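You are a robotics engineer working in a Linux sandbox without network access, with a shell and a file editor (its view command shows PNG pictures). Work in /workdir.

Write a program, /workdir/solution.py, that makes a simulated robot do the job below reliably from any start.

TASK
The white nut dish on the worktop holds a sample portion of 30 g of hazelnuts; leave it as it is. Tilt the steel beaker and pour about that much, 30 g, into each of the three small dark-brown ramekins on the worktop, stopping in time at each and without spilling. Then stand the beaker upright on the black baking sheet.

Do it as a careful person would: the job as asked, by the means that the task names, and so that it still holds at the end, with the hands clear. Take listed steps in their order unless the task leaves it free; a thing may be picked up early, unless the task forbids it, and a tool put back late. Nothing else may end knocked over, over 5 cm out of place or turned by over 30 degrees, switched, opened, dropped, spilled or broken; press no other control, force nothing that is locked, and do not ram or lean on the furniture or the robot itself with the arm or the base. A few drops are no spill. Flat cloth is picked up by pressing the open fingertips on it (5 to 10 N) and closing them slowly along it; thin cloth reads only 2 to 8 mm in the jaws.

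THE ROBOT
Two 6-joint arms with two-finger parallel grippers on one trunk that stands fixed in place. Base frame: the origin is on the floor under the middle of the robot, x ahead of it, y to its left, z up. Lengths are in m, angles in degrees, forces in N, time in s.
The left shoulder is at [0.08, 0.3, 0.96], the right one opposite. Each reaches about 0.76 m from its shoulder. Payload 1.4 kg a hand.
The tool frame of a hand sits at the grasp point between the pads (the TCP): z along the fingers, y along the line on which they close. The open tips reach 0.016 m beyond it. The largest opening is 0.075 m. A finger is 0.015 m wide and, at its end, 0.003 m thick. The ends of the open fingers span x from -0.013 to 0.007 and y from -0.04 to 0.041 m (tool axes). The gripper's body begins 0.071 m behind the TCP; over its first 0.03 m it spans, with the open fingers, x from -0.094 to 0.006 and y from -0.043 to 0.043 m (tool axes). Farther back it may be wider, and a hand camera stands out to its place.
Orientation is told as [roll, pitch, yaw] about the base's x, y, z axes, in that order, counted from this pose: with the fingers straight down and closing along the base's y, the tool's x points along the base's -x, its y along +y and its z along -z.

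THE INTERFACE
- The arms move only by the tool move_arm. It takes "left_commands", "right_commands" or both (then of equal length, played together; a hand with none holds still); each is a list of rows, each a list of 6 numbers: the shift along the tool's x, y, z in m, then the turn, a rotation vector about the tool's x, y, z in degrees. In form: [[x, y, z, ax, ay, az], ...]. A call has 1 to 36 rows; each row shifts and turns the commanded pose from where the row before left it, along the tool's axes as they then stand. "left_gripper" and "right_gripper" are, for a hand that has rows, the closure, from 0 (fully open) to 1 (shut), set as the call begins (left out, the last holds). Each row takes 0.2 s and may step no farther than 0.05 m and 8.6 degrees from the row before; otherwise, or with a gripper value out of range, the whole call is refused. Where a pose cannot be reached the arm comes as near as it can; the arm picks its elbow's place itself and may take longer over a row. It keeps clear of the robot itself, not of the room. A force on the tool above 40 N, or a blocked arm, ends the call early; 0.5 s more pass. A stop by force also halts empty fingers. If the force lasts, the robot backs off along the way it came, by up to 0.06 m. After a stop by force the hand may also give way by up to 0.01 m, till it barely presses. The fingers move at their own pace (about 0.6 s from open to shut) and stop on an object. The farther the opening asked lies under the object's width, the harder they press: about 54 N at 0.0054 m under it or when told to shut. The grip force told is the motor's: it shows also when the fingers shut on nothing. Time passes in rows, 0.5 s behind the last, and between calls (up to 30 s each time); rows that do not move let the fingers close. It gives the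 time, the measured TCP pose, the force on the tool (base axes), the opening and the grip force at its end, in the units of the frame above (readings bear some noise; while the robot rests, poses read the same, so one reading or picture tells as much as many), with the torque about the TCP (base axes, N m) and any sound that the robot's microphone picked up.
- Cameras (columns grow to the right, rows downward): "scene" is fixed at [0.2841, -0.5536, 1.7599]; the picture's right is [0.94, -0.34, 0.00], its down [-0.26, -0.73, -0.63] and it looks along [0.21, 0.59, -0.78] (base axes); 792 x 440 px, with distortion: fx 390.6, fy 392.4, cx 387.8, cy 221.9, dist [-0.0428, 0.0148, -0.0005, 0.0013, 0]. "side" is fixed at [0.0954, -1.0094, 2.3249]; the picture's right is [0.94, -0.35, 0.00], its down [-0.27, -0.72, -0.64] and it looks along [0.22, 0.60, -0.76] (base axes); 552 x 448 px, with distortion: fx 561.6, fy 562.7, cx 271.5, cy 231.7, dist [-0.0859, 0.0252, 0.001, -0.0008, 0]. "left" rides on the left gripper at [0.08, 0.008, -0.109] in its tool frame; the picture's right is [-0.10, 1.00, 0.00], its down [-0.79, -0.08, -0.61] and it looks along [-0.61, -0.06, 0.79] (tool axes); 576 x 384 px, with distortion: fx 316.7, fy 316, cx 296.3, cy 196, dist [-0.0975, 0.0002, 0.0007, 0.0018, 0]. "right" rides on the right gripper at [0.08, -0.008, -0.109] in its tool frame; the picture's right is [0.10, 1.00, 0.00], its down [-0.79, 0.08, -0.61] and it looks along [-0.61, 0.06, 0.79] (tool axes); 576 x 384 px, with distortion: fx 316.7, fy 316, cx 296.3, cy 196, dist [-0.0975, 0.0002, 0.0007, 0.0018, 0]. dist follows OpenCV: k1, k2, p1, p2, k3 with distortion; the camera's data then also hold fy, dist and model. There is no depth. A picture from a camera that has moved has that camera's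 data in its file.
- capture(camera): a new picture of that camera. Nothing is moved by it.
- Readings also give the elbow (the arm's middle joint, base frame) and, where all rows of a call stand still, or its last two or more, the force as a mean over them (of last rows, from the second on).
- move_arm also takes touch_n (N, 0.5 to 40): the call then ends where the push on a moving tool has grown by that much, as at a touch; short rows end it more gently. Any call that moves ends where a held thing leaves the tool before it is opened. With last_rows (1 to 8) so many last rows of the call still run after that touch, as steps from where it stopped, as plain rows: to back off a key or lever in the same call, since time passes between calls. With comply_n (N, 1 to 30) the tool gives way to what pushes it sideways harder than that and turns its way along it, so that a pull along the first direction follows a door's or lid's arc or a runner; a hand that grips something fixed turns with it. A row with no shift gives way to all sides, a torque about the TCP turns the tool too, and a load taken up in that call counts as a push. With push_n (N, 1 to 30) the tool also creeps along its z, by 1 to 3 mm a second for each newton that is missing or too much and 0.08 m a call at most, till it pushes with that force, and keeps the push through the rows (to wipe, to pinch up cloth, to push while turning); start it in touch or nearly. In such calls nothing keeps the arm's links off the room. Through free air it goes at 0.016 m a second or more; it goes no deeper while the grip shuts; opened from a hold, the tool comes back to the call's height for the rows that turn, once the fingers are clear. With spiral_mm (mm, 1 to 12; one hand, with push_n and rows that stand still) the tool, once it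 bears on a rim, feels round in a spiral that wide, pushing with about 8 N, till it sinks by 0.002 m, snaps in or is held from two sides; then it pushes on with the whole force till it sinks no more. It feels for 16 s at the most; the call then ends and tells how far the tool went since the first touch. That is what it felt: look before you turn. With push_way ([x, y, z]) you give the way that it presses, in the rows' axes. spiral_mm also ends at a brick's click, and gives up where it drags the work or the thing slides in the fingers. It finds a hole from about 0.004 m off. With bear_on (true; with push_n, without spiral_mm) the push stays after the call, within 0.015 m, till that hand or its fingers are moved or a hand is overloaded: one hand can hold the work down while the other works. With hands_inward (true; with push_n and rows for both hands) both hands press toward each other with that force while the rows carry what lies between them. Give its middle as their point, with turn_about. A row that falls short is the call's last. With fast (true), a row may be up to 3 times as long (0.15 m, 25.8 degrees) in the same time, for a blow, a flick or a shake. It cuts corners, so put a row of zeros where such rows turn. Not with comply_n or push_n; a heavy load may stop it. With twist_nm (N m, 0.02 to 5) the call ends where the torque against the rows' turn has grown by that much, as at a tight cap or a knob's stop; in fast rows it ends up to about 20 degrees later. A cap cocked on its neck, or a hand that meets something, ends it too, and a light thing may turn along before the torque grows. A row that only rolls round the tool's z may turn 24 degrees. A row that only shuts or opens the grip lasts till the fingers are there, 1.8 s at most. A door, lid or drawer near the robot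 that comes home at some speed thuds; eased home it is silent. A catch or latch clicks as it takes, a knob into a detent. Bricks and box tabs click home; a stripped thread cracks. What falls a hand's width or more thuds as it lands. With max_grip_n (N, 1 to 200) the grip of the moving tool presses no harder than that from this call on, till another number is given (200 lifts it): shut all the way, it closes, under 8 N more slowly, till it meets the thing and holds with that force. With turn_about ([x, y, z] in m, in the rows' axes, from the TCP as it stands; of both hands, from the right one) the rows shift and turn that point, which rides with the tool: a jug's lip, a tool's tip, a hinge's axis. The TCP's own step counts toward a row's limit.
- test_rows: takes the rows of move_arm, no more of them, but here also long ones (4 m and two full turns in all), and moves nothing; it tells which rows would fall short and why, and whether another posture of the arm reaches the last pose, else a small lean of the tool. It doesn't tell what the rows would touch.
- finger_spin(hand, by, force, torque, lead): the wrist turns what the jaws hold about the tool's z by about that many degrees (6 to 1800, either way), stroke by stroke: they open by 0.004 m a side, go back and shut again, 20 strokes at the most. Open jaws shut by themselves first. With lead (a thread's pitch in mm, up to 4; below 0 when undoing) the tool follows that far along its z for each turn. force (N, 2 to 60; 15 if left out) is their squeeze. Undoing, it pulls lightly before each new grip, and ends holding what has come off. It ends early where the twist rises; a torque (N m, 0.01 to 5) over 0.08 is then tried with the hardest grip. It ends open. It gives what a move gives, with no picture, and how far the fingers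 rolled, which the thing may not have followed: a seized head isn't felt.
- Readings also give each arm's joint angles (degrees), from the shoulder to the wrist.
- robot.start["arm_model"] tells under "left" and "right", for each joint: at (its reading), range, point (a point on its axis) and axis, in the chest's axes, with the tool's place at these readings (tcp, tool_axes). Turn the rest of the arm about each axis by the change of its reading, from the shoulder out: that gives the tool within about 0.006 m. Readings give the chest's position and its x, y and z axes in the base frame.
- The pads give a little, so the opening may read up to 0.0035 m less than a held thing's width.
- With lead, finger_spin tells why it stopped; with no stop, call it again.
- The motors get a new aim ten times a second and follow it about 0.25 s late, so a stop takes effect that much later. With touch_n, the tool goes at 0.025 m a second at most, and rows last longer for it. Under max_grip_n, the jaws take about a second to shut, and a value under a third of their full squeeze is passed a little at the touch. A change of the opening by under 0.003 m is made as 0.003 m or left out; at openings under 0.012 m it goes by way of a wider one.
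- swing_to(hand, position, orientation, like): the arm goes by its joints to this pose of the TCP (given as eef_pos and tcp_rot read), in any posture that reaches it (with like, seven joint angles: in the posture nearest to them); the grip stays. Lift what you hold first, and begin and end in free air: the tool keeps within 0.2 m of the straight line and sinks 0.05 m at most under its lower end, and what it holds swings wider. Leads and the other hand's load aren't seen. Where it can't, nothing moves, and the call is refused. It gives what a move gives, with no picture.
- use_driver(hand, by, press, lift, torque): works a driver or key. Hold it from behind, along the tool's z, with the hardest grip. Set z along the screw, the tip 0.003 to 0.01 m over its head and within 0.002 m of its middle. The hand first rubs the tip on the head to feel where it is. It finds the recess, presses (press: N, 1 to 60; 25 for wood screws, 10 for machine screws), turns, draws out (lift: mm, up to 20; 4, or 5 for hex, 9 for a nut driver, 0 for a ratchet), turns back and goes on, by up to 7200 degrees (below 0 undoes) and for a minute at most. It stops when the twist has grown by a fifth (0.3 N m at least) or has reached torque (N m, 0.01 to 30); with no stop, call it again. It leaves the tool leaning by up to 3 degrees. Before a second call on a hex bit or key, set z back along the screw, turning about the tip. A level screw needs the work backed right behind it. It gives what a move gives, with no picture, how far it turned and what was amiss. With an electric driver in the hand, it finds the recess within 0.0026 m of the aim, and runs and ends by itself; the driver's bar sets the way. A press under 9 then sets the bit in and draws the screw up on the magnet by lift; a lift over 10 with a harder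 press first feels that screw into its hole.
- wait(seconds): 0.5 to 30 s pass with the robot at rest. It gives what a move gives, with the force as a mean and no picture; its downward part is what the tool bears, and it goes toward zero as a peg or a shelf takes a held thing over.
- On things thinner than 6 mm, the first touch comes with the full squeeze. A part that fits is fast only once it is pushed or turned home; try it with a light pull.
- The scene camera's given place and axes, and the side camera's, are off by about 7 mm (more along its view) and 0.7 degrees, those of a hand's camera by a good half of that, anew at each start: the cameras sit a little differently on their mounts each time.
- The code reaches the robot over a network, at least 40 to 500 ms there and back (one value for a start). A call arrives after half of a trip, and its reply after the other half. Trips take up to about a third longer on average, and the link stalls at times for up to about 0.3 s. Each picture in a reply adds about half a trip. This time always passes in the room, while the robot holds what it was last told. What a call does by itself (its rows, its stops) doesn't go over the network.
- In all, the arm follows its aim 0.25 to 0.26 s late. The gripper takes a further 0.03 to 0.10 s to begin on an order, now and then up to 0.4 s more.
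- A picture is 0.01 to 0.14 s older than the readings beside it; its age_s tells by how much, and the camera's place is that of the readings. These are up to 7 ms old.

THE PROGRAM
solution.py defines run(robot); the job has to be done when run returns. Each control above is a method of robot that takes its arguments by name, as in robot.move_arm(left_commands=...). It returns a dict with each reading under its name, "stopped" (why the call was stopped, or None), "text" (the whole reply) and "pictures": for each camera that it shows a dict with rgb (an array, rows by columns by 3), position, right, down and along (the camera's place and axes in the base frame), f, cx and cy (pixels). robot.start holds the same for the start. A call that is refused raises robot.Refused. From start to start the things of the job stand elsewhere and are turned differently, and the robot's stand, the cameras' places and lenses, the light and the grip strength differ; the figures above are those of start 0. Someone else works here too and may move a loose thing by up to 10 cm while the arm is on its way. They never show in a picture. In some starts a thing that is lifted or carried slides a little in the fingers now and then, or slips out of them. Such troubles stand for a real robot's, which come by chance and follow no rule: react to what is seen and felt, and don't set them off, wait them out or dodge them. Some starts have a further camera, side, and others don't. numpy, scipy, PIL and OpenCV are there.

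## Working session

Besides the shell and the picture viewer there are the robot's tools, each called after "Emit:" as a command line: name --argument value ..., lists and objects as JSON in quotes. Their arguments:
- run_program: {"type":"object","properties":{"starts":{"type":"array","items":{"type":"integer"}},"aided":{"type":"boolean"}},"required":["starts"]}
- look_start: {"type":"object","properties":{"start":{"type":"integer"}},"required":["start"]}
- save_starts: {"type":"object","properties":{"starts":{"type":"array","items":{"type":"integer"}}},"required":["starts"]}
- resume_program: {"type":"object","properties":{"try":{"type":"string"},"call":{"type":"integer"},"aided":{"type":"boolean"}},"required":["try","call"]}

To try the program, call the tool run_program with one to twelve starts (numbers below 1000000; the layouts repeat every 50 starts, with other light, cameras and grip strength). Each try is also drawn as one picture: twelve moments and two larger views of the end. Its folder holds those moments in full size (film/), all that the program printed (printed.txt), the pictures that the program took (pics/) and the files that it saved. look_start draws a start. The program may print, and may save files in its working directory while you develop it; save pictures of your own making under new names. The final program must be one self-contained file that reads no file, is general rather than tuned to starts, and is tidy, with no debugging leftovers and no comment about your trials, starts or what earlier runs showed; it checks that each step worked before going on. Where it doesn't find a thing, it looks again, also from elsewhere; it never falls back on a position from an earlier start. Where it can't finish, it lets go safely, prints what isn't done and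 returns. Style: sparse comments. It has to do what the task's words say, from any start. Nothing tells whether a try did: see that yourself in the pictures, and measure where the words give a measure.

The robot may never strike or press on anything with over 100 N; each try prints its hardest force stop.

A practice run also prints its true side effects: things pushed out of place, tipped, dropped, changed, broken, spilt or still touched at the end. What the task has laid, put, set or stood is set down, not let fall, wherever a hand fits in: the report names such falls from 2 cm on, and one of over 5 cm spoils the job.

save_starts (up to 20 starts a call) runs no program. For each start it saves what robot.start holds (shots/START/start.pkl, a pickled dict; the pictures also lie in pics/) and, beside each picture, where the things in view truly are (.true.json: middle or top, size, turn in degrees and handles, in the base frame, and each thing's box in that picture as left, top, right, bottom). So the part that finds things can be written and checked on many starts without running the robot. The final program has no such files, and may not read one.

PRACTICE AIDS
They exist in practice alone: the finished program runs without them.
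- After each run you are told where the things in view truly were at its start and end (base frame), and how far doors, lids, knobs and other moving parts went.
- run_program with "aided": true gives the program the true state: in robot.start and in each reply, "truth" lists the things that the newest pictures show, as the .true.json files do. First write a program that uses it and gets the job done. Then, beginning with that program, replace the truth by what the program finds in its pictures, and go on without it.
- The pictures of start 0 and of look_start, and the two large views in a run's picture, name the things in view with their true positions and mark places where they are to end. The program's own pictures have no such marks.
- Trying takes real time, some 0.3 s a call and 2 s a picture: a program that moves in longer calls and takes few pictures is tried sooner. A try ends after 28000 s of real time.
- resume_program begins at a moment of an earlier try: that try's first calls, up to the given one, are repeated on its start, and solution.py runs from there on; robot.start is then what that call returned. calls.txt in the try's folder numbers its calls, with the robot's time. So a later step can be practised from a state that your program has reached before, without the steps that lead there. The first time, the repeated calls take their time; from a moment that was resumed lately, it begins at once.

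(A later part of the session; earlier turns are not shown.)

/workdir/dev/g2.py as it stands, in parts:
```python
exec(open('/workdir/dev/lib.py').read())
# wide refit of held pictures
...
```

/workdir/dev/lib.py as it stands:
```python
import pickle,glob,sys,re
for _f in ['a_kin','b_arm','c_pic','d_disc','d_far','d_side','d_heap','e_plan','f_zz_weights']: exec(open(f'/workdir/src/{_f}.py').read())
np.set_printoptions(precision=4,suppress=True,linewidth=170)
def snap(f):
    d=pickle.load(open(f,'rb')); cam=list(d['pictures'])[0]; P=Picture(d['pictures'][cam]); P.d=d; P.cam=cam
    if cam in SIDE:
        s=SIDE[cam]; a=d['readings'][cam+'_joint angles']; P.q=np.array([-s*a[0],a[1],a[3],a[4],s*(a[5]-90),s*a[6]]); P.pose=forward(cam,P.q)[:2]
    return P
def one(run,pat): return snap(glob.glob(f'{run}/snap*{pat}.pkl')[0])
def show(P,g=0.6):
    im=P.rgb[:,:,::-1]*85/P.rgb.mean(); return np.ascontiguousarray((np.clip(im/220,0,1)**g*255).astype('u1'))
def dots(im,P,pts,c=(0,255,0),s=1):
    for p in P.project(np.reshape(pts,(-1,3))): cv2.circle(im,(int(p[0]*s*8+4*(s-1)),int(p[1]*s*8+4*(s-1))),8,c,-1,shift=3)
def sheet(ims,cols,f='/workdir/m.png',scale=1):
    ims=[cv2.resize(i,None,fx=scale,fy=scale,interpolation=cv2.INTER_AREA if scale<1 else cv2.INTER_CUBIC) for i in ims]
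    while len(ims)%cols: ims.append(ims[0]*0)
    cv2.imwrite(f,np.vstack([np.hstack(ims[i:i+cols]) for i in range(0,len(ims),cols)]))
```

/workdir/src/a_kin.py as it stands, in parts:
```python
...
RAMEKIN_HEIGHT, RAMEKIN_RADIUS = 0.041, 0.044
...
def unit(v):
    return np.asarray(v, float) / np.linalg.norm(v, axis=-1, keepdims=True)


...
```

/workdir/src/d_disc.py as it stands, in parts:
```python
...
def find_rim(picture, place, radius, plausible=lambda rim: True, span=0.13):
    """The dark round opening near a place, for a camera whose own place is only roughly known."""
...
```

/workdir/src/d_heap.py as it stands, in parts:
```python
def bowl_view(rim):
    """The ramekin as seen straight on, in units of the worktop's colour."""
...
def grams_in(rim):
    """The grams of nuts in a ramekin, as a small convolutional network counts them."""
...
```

```bash
cd /workdir && for r in 14 84 104 129; do echo == $r; cut -c1-330 runs/034_start$r/log.txt; done; ls runs/034_start14 runs/034_start84 | grep -E "count|grab|end"
```

```text
== 14
far c4 [[506,169],[512,-44],[650,12]] [645,-103] [570,-320]
grasp right c19 [655,-99,1055] [-15,2,-1] stretch -0.30 rise 0.008 o62.5 d54 a-1 sw-1 oh7
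lift c21 load 0.25 o62.5 d52 a-2 sw-2 oh6
fill 2 r c70 :0 83:0 85:0 87:0 89:1 91:4 18 87.9:22 86.5:25 24 87.3:25 88.1:26 88.9:23 89.7:23 90.5:25 91.3:26 92.1:29 o62.1 d50 a-3 sw0 oh1 (15, 23)
fill 0 r c101 :0 92.1:5 6 94:7 95.7:21 91.9:20 92.9:18 93.9:24 92.6:26 29 o62.1 d51 a-2 sw-2 oh5 (15, 23)
fill 1 r c131 :0 91.7:0 93.7:0 95.7:7 12 95.3:14 17 94.5:17 95.7:23 93.8:25 94.6:25 95.4:28 o62.1 d51 a-2 sw-2 oh5 (15, 23)
put right c142 [585,-315,1053] [-2,0,-1] o62.1 d50 a-2 sw-1 oh4
Estimated portions: 29 g, 28 g, 29 g
== 84
far c4 [[486,166],[477,-20],[628,52]] [741,-137] [645,-380]
grasp right c16 [742,-128,1046] [-7,-14,9] stretch -0.30 rise 0.010 o67.2 d54 a-1 sw-0 oh6
lift c18 load 0.28 o67.2 d54 a0 sw-1 oh9
fill 2 r c65 :0 83:3 3 85:4 87:3 89:3 91:9 90.8:9 92.5:13 92:15 93.4:18 22 92.2:24 93:26 93.8:32 o66.6 d53 a2 sw-1 oh9 (15, 23)
fill 0 r c90 :0 91.9:0 93.9:9 93.7:19 91.2:22 90.3:20 91.1:20 92.1:24 91:25 91.8:29 o66.4 d52 a2 sw-1 oh9 (15, 23)
fill 1 r c117 :0 90.7:0 92.7:0 94.7:3 7 9 96.3:18 94.2:17 95.3:24 93.3:26 94.1:30 o65.4 d53 a4 sw-1 oh11 (15, 23)
put right c128 [654,-378,1055] [2,-7,7] o65.4 d52 a4 sw1 oh9
Estimated portions: 29 g, 30 g, 32 g
== 104
far c4 [[476,177],[428,-31],[620,56]] [677,-152] [465,-260]
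grasp right c15 [691,-157,1020] [-4,-6,14] stretch -0.15 rise -0.011 o65.1 d47 a4 sw0 oh5
   !! 16 stopped in row 6 (right hand): the held thing left the tool; the commanded pose is now the measured one
Looking again: the right arm was stopped: stopped in row 6 (right hand): the held thing left the tool; the commanded pose is now the measured one.
far c23 [[476,177],[430,-31],[620,56]] [686,-151] [465,-260]
grasp right c35 [702,-156,1020] [-5,-8,15] stretch -0.30 rise -0.010 o64.0 d55 a0 sw0 oh7
lift c37 load 0.26 o64.0 d52 a0 sw-2 oh8
fill 2 r c70 :0 83:0 85:0 87:0 89:1 91:5 8 12 90.7:20 88.2:23 24 89:24 89.8:28 o62.1 d58 a4 sw-6 oh20 (15, 23)
fill 0 r c94 :0 89:0 91:4 5 92.9:7 94.7:11 94.4:17 92.9:19 93.9:19 95:25 o59.9 d75 a15 sw1 oh35 (15, 23)
put right c103 [710,-210,1035] [4,4,10] o59.9 d75 a15 sw1 oh35
far c106 [[476,176],[428,-31],[623,68]] [700,-197] [465,-260]
grasp right c118 [714,-200,1020] [-4,-11,18] stretch -0.30 rise -0.007 o63.7 d52 a-0 sw0 oh5
lift c120 load 0.25 o65.9 d2 a6 sw2 oh-25
put right c129 [709,-211,1038] [6,-3,3] o65.9 d2 a6 sw2 oh-25
far c132 [[476,176],[428,-31],[623,68]] [707,-201] [465,-260]
grasp right c147 [722,-205,1021] [-4,-8,18] stretch -0.30 rise -0.006 o63.7 d52 a-3 sw0 oh3
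lift c149 load 0.21 o63.7 d51 a-1 sw-2 oh6
fill 1 r c177 :0 89.8:0 91.8:2 8 10 12 93.3:14 15 94.6:16 95.8:22 94.1:25 33 o61.8 d58 a5 sw-2 oh16 (15, 23)
fill 0 r c186 :26 91.8:27 o61.8 d58 a5 sw-2 oh16 (15, 23)
put right c197 [452,-288,1039] [12,0,-3] o61.3 d64 a5 sw-1 oh21
Estimated portions: 27 g, 33 g, 28 g
== 129
far c4 [[553,132],[562,-68],[679,68]] [620,-197] [610,-400]
grasp right c16 [607,-207,1065] [-13,-2,3] stretch -0.30 rise 0.023 o63.5 d51 a-2 sw-0 oh3
lift c18 load 0.31 o63.5 d48 a-2 sw1 oh0
put right c27 [554,-225,1068] [13,-1,6] o63.5 d48 a-2 sw1 oh0
far c30 [[553,132],[562,-68],[679,68]] [583,-212] [610,-400]
grasp right c42 [569,-224,1064] [-3,-2,8] stretch -0.30 rise 0.027 o62.9 d53 a-1 sw-0 oh6
lift c44 load 0.29 o62.9 d47 a-10 sw2 oh-9
put right c54 [553,-225,1072] [11,0,0] o62.9 d47 a-10 sw2 oh-9
far c57 [[553,132],[562,-68],[679,68]] [579,-213] [610,-400]
grasp right c70 [566,-223,1064] [-16,-2,4] stretch -0.30 rise 0.023 o62.3 d55 a-2 sw0 oh6
lift c72 load 0.27 o62.6 d53 a-2 sw1 oh3
fill 2 r c76  o62.0 d57 a-2 sw3 oh3 None
   !! 81 stopped in row 19 (right hand): the arm was blocked; the commanded pose is now the measured one
Looking again: the right arm was stopped: stopped in row 19 (right hand): the arm was blocked; the commanded pose is now the measured one.
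far c87 [[553,133],[564,-70],[680,50]] [579,-213] [585,-415]
   !! 94 stopped in row 19 (right hand): the arm was blocked; the commanded pose is now the measured one
Looking again: the right arm was stopped: stopped in row 19 (right hand): the arm was blocked; the commanded pose is now the measured one.
far c100 [[553,133],[562,-68],[677,52]] [579,-213] [585,-415]
fill 0 r c107 :0 89:0 91:0 o60.1 d77 a-2 sw11 oh5 (15, 23)
put right c116 [557,-195,1068] [4,-1,2] o60.1 d77 a-2 sw11 oh5
far c119 [[553,132],[563,-68],[676,52]] [589,-182] [610,-400]
grasp left c134 [584,-184,1031] [-7,3,-3] stretch -0.30 rise -0.017 o62.6 d51 a-0 sw0 oh5
lift c136 load 0.28 o64.8 d17 a0 sw-6 oh-17
put left c145 [577,-181,1028] [5,-9,-3] o64.8 d17 a0 sw-6 oh-17
far c148 [[553,132],[562,-68],[676,52]] [593,-193] [610,-400]
grasp left c157 [593,-191,1033] [-10,2,-6] stretch 0.15 rise -0.018 o62.9 d36 a5 sw-0 oh1
lift c159 load 0.50 o65.7 d42 a-2 sw1 oh-1
Looking again: the beaker is not seen standing where it was put.
far c172 [[553,132],[562,-68],[676,52]] [572,-204] [610,-400]
grasp left c184 [570,-205,1031] [-8,2,-2] stretch 0.05 rise -0.017 o62.9 d39 a4 sw0 oh1
lift c186 load 0.40 o62.9 d41 a4 sw-4 oh6
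fill 2 l c227 :1 83:0 85:1 87:2 89:7 8 90.7:12 90.3:16 89.6:23 87.7:26 86.8:25 87.6:27 88.4:27 89.2:29 o62.0 d49 a3 sw-3 oh11 (15, 23)
fill 0 l c250 :0 89.2:5 4 91.1:10 90.8:9 92.5:10 94.1:11 95.6:16 94.8:27 91.7:33 o61.7 d53 a2 sw-2 oh11 (15, 23)
fill 1 l c284 :0 90:1 92:2 94:3 95.9:6 10 95.8:9 97.5:16 96.4:21 94.9:24 93.9:24 94.7:22 95.5:24 96.3:27 o60.5 d65 a2 sw8 oh9 (15, 23)
put left c293 [556,-180,1028] [5,5,2] o60.5 d65 a2 sw8 oh9
far c296 [[553,132],[563,-66],[676,50]] [572,-180] [610,-400]
grasp right c308 [558,-193,1063] [-5,-1,8] stretch -0.30 rise 0.026 o63.5 d52 a-1 sw-0 oh5
lift c310 load 0.21 o65.7 d8 a-2 sw1 oh-29
put right c319 [552,-194,1071] [5,-11,-1] o65.7 d8 a-2 sw1 oh-29
far c322 [[553,132],[563,-68],[676,52]] [571,-190] [610,-400]
grasp right c331 [559,-201,1064] [-6,-3,7] stretch -0.30 rise 0.026 o62.6 d55 a-1 sw-0 oh7
lift c333 load 0.20 o62.6 d51 a-6 sw1 oh-1
put right c344 [613,-430,1071] [0,0,2] o61.7 d54 a-9 sw2 oh-4
Estimated portions: 33 g, 27 g, 29 g
snap_076_scene_end.pkl
snap_077_left_grab0.pkl
snap_078_left_grab1.pkl
snap_079_left_count1.pkl
snap_080_left_grab2.pkl
snap_081_left_count2.pkl
snap_063_scene_end.pkl
snap_064_left_grab0.pkl
snap_065_left_grab1.pkl
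snap_066_left_count1.pkl
snap_067_left_grab2.pkl
snap_068_left_count2.pkl
```

```bash
cd /workdir && python - <<'E'
exec(open('/workdir/dev/lib.py').read())
ims=[]
for run in ('034_start14','034_start84'):
    for f in sorted(glob.glob(f'/workdir/runs/{run}/snap*count*')):
        P=snap(f); i=show(P,.7); cv2.putText(i,run[-2:]+f[-11:-4],(3,20),0,.7,(0,0,255),2); ims.append(i)
sheet(ims,2,scale=1.3)
E
```

```text
(no output)
```

View /workdir/m.png

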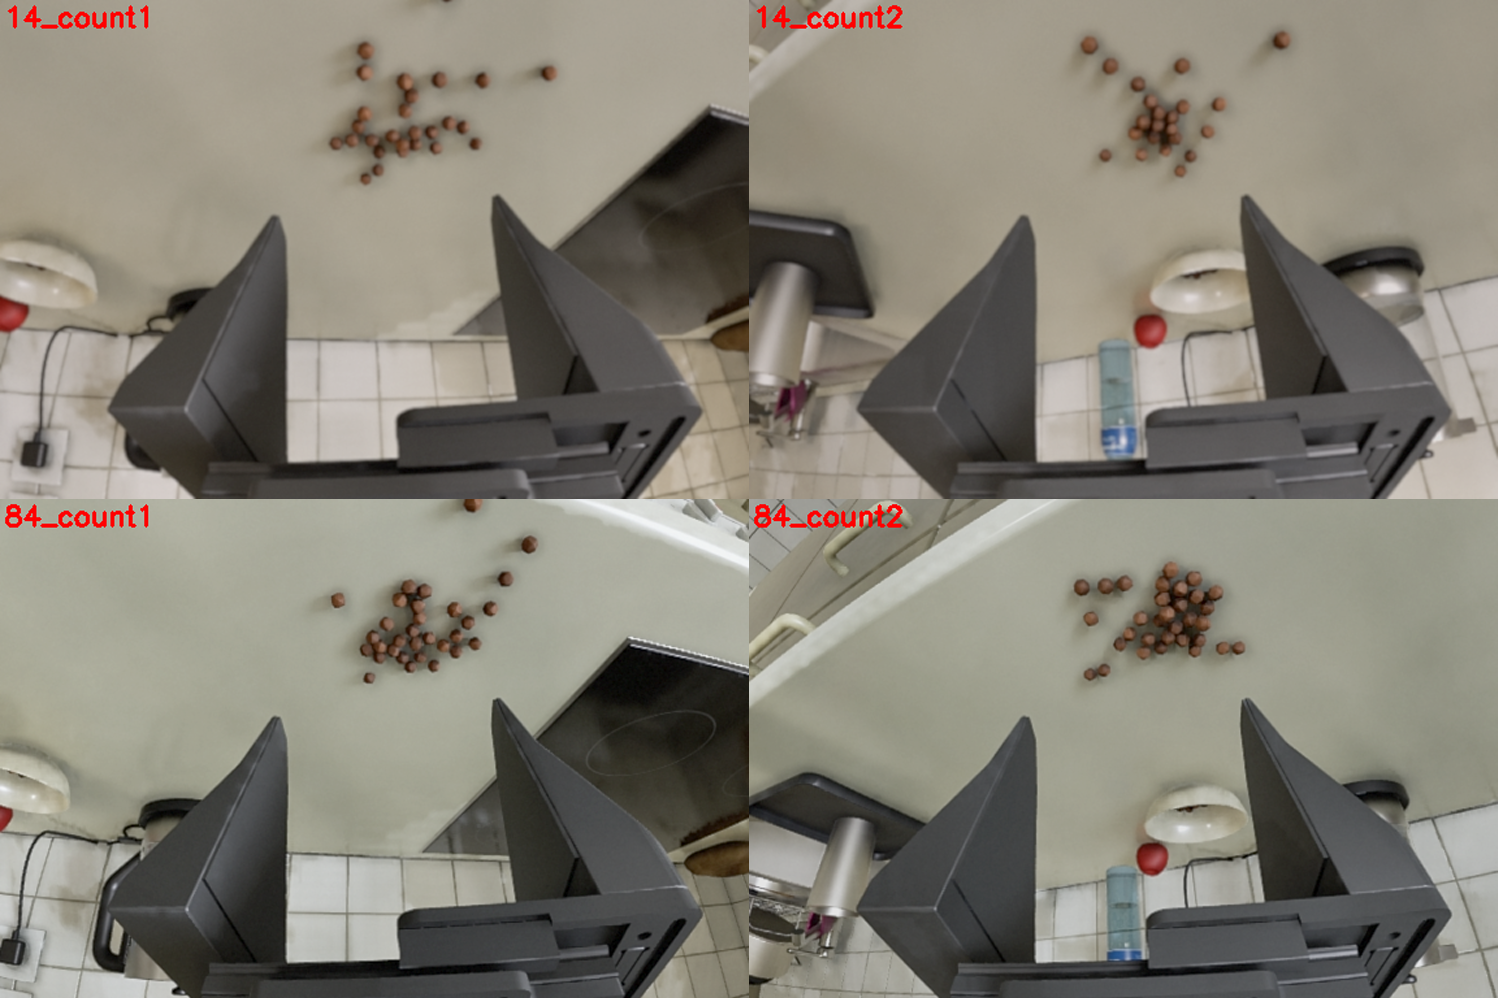

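```bash
cd /workdir && cat src/d_disc.py; cat learn/build.py learn/gen.py learn/train.py learn/ev.py; cat learn/P.json; wc -l learn/*.py; nproc; free -g
```

```text
def worktop_colour(picture, place, span=0.15):
    offsets = np.linspace(-span, span, 60)
    colours = picture.sample(grid(place[0] + offsets, place[1] + offsets, TOP)).reshape(-1, 3)
    colours = colours[np.isfinite(colours[:, 0])]
    if len(colours) < 50:
        return np.median(picture.rgb, (0, 1))
    return np.median(colours[colours[:, 1] > 0.5 * np.percentile(colours[:, 1], 80)], 0)


def tones(picture, place):
    """An image of three layers: dark-or-brown (0 to 1), and darkness and redness against the worktop."""
    ratio = np.log((picture.rgb / worktop_colour(picture, place) + 0.05) / 1.05).astype(np.float32)
    dark, red = -ratio.mean(-1), cv2.GaussianBlur(ratio[..., 0] - ratio[..., 1:].mean(-1), (0, 0), 0.7)
    return np.dstack([np.tanh(np.maximum(dark - 0.15, 0) + np.maximum(red, 0) / 0.4), dark, red])


def disc_scores(layer, radius):
    """For each cell, how fully the layer falls off at this radius (in cells) around it."""
    pad = int(radius) + 6
    padded = np.pad(layer, pad, constant_values=np.nan)

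    def ring(distance, angle):
        i, j = pad + int(round(distance * np.cos(angle))), pad + int(round(distance * np.sin(angle)))
        return padded[i:i + layer.shape[0], j:j + layer.shape[1]]

    return np.mean([np.nan_to_num(ring(radius - 1.7, a) - np.minimum(ring(radius + 1, a), ring(radius + 2, a)))
                    for a in np.arange(36) * np.pi / 18], 0)


class Rim:
    """A level rim as one picture shows it: an ellipse in the plane where it was sought."""
    ANGLES = np.arange(72) * np.pi / 36
    WAYS = np.stack([np.cos(ANGLES), np.sin(ANGLES), 0 * ANGLES], 1)
    TERMS = np.stack([ANGLES * 0 + 1, np.cos(ANGLES), np.sin(ANGLES), np.cos(2 * ANGLES), np.sin(2 * ANGLES)], 1)

    def __init__(self, picture, layers, middle, size, radius):
        self.picture, self.middle = picture, np.array(middle, float)
        self.shape = np.array([size, 0, 0, 0, 0])
        for spread in (0.07, 0.015):
            self.fit(layers, spread * size)
        ray = self.middle - picture.eye
        heading = 2 * np.arctan2(ray[1], ray[0])
        across = self.shape[0] - self.shape[3] * np.cos(heading) - self.shape[4] * np.sin(heading)
        self.place = picture.eye + ray * radius / across

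    def fit(self, layers, spread):
        radii = self.shape[0] * np.arange(0.6, 1.4, 0.005)
        seen = self.picture.sample(self.middle + radii[:, None] * self.WAYS[:, None], layers)
        fall = np.nan_to_num(np.roll(seen, 4, 1) - np.roll(seen, -4, 1))
        edge = np.clip(fall[..., 0] / 0.4, 0, 1) + 0.5 * np.clip(fall[..., 1] / 0.6 - 0.2, 0, 1)
        edge[:, :4] = edge[:, -4:] = 0

        def cells(shapes):
            return np.clip(np.rint((shapes @ self.TERMS.T - radii[0]) / (radii[1] - radii[0])), 6, 153).astype(int)

        dice, rows = np.random.default_rng(0), np.arange(72)
        for narrowing in (1, 0.5, 0.25):
            shapes = self.shape + dice.normal(size=(6000, 5)) * spread * narrowing * [1, 1, 1, 0.5, 0.5]
            soft = cv2.GaussianBlur(edge, (0, 1), 1 + 3 * narrowing)
            self.shape = shapes[soft[rows, cells(shapes)].sum(1).argmax()]
        window = cells(self.shape)[:, None] + np.arange(-6, 7)
        weights = edge[rows[:, None], window] ** 2 + 1e-6
        found, clear = (weights * radii[window]).sum(1) / weights.sum(1), np.minimum(weights.max(1), 1)
        self.shape = least_squares(lambda s: np.r_[(self.TERMS @ s - found) * clear, 0.3 * s[3:]], self.shape,
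                                   loss='cauchy', f_scale=0.0005, x_scale=0.001).x
        self.quality = np.mean((clear > 0.25) & (np.abs(self.TERMS @ self.shape - found) < 0.0012))
        self.middle[:2] += self.shape[1:3]
        self.shape[1:3] = 0


def find_rim(picture, place, radius, plausible=lambda rim: True, span=0.13):
    """The dark round opening near a place, for a camera whose own place is only roughly known."""
    layers = tones(picture, place)
    offsets = np.arange(-span, span, 0.002)
    cells = grid(place[0] + offsets, place[1] + offsets, place[2])
    layer = picture.sample(cells, layers)[..., 0]
    sizes = radius * np.arange(0.82, 1.27, 0.05)
    scores = np.array([disc_scores(layer, size / 0.002) for size in sizes]) - 2 * distance(cells, place)
    for _ in range(4):
        k, i, j = np.unravel_index(scores.argmax(), scores.shape)
        rim = Rim(picture, layers, cells[i, j], sizes[k], radius)
        if rim.quality > 0.55 and abs(rim.place[2] - place[2]) < 0.06 and plausible(rim):
            return rim
        scores[:, distance(cells, cells[i, j]) < 0.02] = -1
    return None
"""build.py net.pkl gain -> src/d_heap.py and src/f_zz_weights.py"""
import sys,base64,textwrap; sys.path.insert(0,'/workdir/learn')
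from net import *
net=load(sys.argv[1]); gain=float(sys.argv[2]); L=list(net.L)+[(1,1,1,1)]; W=[w.astype('f8') for w in net.W]; W[-2]*=.25*1.08*gain; W[-1]*=.25*1.08*gain
out=[];layers=[]
for i,(k,s,d,o) in enumerate(L):
    w=W[2*i].reshape(k,k,-1,o).transpose(2,0,1,3).reshape(-1,o); a=np.vstack([w,W[2*i+1]])
    if i<len(L)-1:   # equalise channels, fold into the next layer
        c=np.abs(a).max(0); c=np.maximum(c/c.max(),.05); a=a/c
        kn=L[i+1][0]; nx=W[2*i+2].reshape(kn*kn,-1,L[i+1][3]); nx[:,:o]*=c[:,None]; W[2*i+2]=nx.reshape(-1,L[i+1][3])
    sc=float('%.4g'%(np.abs(a).max()*1.001)); out.append(np.rint(a/sc*127).astype('i1').ravel()); layers.append((k,s,d,o,sc))
txt=base64.b85encode(np.concatenate(out).tobytes()).decode()
open('/workdir/src/d_heap.py','w').write(open('/workdir/learn/heap_head.py').read().replace('number == 2','number == %d'%net.at))
open('/workdir/src/f_zz_weights.py','w').write('\n\n# The nut counter: kernel size, stride, dilation, outputs and weight scale of each layer, then the weights as bytes.\n\nNET_LAYERS = (\n'+''.join('    %r,\n'%(l,) for l in layers)+')\nNET_WEIGHTS = """\n'+'\n'.join(txt[i:i+120] for i in range(0,len(txt),120))+'\n"""\n')
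import sys; sys.path.insert(0,'/workdir/learn')
from synth import *
seed,N=int(sys.argv[1]),int(sys.argv[2]); g=np.random.default_rng(seed)
X=np.lib.format.open_memmap(f'x{seed}.npy','w+','u1',(N,64,64,3)); D=np.zeros((N,16,16),'f2'); Y=np.zeros((N,2),'f4'); t=(np.arange(16)+.5)/8-1; i=0
while i<N:
    n,out=sample(g,2)
    for im,elev,uv,cc in out[:N-i]:
        X[i]=np.rint(np.sqrt(np.clip(im/2.6,0,1))*255); Y[i]=n,elev
        if n:
            r=np.hypot(*uv.T); uv=uv*np.minimum(1,.88/np.maximum(r,1e-6))[:,None]
            a,b=[np.exp(-.5*((t-uv[:,k,None])/.11)**2) for k in (0,1)]; D[i]=(b/b.sum(1,keepdims=True)).T@(a/a.sum(1,keepdims=True))
        i+=1
X.flush(); np.savez(f'y{seed}.npz',D=D,Y=Y)
import sys,time,glob; sys.path.insert(0,'/workdir/learn')
from net import *
class Data:
    def __init__(s,seeds):
        s.X=[np.load(f'/workdir/learn/x{k}.npy',mmap_mode='r') for k in seeds]; Z=[np.load(f'/workdir/learn/y{k}.npz') for k in seeds]; s.D=[z['D'] for z in Z]; s.Y=[z['Y'] for z in Z]
        g=np.random.default_rng(0); z=g.normal(size=(600,64,3)).astype(f4)*.6+g.normal(size=(600,64,1)).astype(f4)*.8; z=np.tile(z,(1,1,1))
        s.noise=cv2.GaussianBlur(g.normal(size=(700,700,3)).astype(f4)*.6+g.normal(size=(700,700,1)).astype(f4)*.8,(0,0),.55)*1.7; s.lut=((np.arange(256)/255)**2*2.6).astype(f4)
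    def grain(s,g,x,level):
        for im in x:
            i,j=g.integers(0,636,2); im+=s.noise[i:i+64,j:j+64]*f4(level*np.exp(g.normal()*.55))+f4(g.normal()*.003+.002)
        return x
    def batch(s,g,b,test=False):
        k=0 if test else g.integers(len(s.X)); i=np.arange(test-1,test-1+b) if test else np.sort(g.integers(1000,len(s.Y[k]),b))
        x=s.lut[s.X[k][i]]; D=s.D[k][i].astype(f4); Y=s.Y[k][i]
        if not test:
            f=g.random(b)<.3; x[f]=x[f,:,::-1]; D[f]=D[f,:,::-1]; x*=np.exp(g.normal(size=(b,1,1,1))*.07+g.normal(size=(b,1,1,3))*.03).astype(f4)
        return s.grain(g,x,.0048),Y[:,1]+g.normal(size=b).astype(f4)*1.5,Y[:,0],D
def synth_grad(d,n,D,wd):
    e=d.sum((1,2))-n; sc=1+n/16; return (2*wd*(d-D)/np.sqrt(sc)[:,None,None]+(np.clip(e/sc,-1.5,1.5)/sc)[:,None,None]).astype(f4)
def test(net,data):
    g=np.random.default_rng(0); x,el,n,_=data.batch(g,1000,1); e=net.count(x,el)-n; m=(n>19)&(n<37)
    return 'synth 20-36: bias %.2f sd %.2f | <8: %.2f'%(e[m].mean(),e[m].std(),np.sqrt(np.mean(e[n<8]**2)))
if __name__=='__main__':
    arch,steps,out=sys.argv[1],int(sys.argv[2]),sys.argv[3]; data=Data([int(a) for a in sys.argv[4].split(',')]); net=load(arch) if arch.endswith('.pkl') else Net(arch); opt=Adam(net.W); g=np.random.default_rng(steps); t=time.time(); b=16
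    print(sum(w.size for w in net.W),'weights')
    for it in range(steps):
        x,el,n,D=data.batch(g,b); d=net.fwd(prep(x),el); f=it/steps
        opt.step(net.W,net.back(synth_grad(d,n,D,6*(1-.7*f))/b),2e-3*min(1,(it+1)/300)*(.01+.99*(1-f)))
        if (it+1)%(steps//10)==0: print(it+1,int(time.time()-t),test(net,data),flush=True); net.save(out)
import sys; sys.path.insert(0,'/workdir/learn')
from net import *; from real import *
exec(open('/workdir/dev/labels.py').read())
L16={6:27,10:32,14:24,16:34,20:34,25:36,28:33}; L17={4:189,20:102,6:86,10:92,14:74,16:105,25:73,28:86,38:106,32:73}
R=runs()
def groups():
    """(name, grams, [list of views per ramekin])"""
    G=[]
    for k,g in LABELS.items():
        V=R[k]; G.append((k,g,[[v for v in V if v['tag'] in ('F','Fa','Fb','Fc')] or V[-1:]]))
    for s,g in L16.items(): G.append((f'016_{s}',g,[[v for v in R[f'016_start{s}'] if v['tag']=='2_F']]))
    for s,g in L17.items(): G.append((f'017_{s}',g,[[v for v in R[f'017_start{s}'] if v['tag']==f'{k}_F'] for k in range(3)]))
    return G
def cnt(net,V): return net.count(np.array([small(v) for v in V]),np.array([v['elev'] for v in V],f4))*1.08
if __name__=='__main__':
    nets=[load(f) for f in sys.argv[1:]]; np.set_printoptions(precision=1,suppress=True,linewidth=170); E=[]
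    for name,g,parts in groups():
        c=[[cnt(n,p) for p in parts] for n in nets]; tot=[sum(x.mean() for x in cc) for cc in c]
        print(name,g,np.array(tot),'|',*c[0]); 
        if g<120: E.append(np.array(tot)/g)
    print(np.mean(E,0).round(3).tolist(),np.std(E,0).round(3).tolist())
    V=[v for k in R for v in R[k] if re.search('empty|E',v['tag'])]
    for n in nets: c=cnt(n,V); print('empty',np.percentile(c,[0,5,50,95,100]))
{"el": 23.0, "win": 3.0, "alb": 0.165, "green": 0.26254193363073375, "spec": 0.105, "sheen": 0.02840576605324232, "deep": 0.06, "limb": 0.37537364711485777, "halo": 0.2501929409853199, "reach": 11.055417019057685, "rad": 4.8, "fat": 1.108050906629131, "ao2": 0.2826659785937404, "blur": 0.377669291252548, "amb": 0.07, "shine": 11.044200976512975, "noise": 0.0055, "vary": 0.13685594302390863, "tall": 1.0571067205105202}   14 learn/build.py
   13 learn/dose.py
   23 learn/ev.py
   40 learn/fit.py
   13 learn/gen.py
   32 learn/heap_head.py
   13 learn/look.py
   50 learn/net.py
   17 learn/real.py
  136 learn/synth.py
   29 learn/train.py
   11 learn/zoom.py
  391 total
2
               total        used        free      shared  buff/cache   available
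Mem:               3           0           3           0           0           3
Swap:              0           0           0
```

```bash
cd /workdir && cat > dev/bv.py <<'E'
exec(open('/workdir/dev/lib.py').read())
# run pattern cols : the counter's views with its estimates
ims=[]
for spec in sys.argv[2:]:
    run,pat,n=spec.split(':')
    for f in sorted(glob.glob(f'/workdir/runs/{run}/snap*{pat}*'))[-int(n):]:
        P=snap(f); r=find_rim(P,np.array(P.d['extra']),RAMEKIN_RADIUS)
        if r is None: continue
        i=np.ascontiguousarray((np.clip(np.nan_to_num(bowl_view(r))[...,::-1]/.8,0,1)**.6*255).astype('u1'))
        i=cv2.resize(i,(250,250),interpolation=cv2.INTER_CUBIC)
        cv2.putText(i,'%s %s'%(run[9:],f.split('snap_')[1][:3]),(2,14),0,.5,(255,0,0),1); cv2.putText(i,'%.1f e%.0f'%(grams_in(r),np.degrees(np.arcsin(unit(P.eye-r.place)[2]))),(2,245),0,.5,(0,0,255),2); ims.append(i)
sheet(ims,int(sys.argv[1]))
E
python dev/bv.py 6 034_start14:right_2_t:18 034_start84:right_2_t:6
```

```text
(no output)
```

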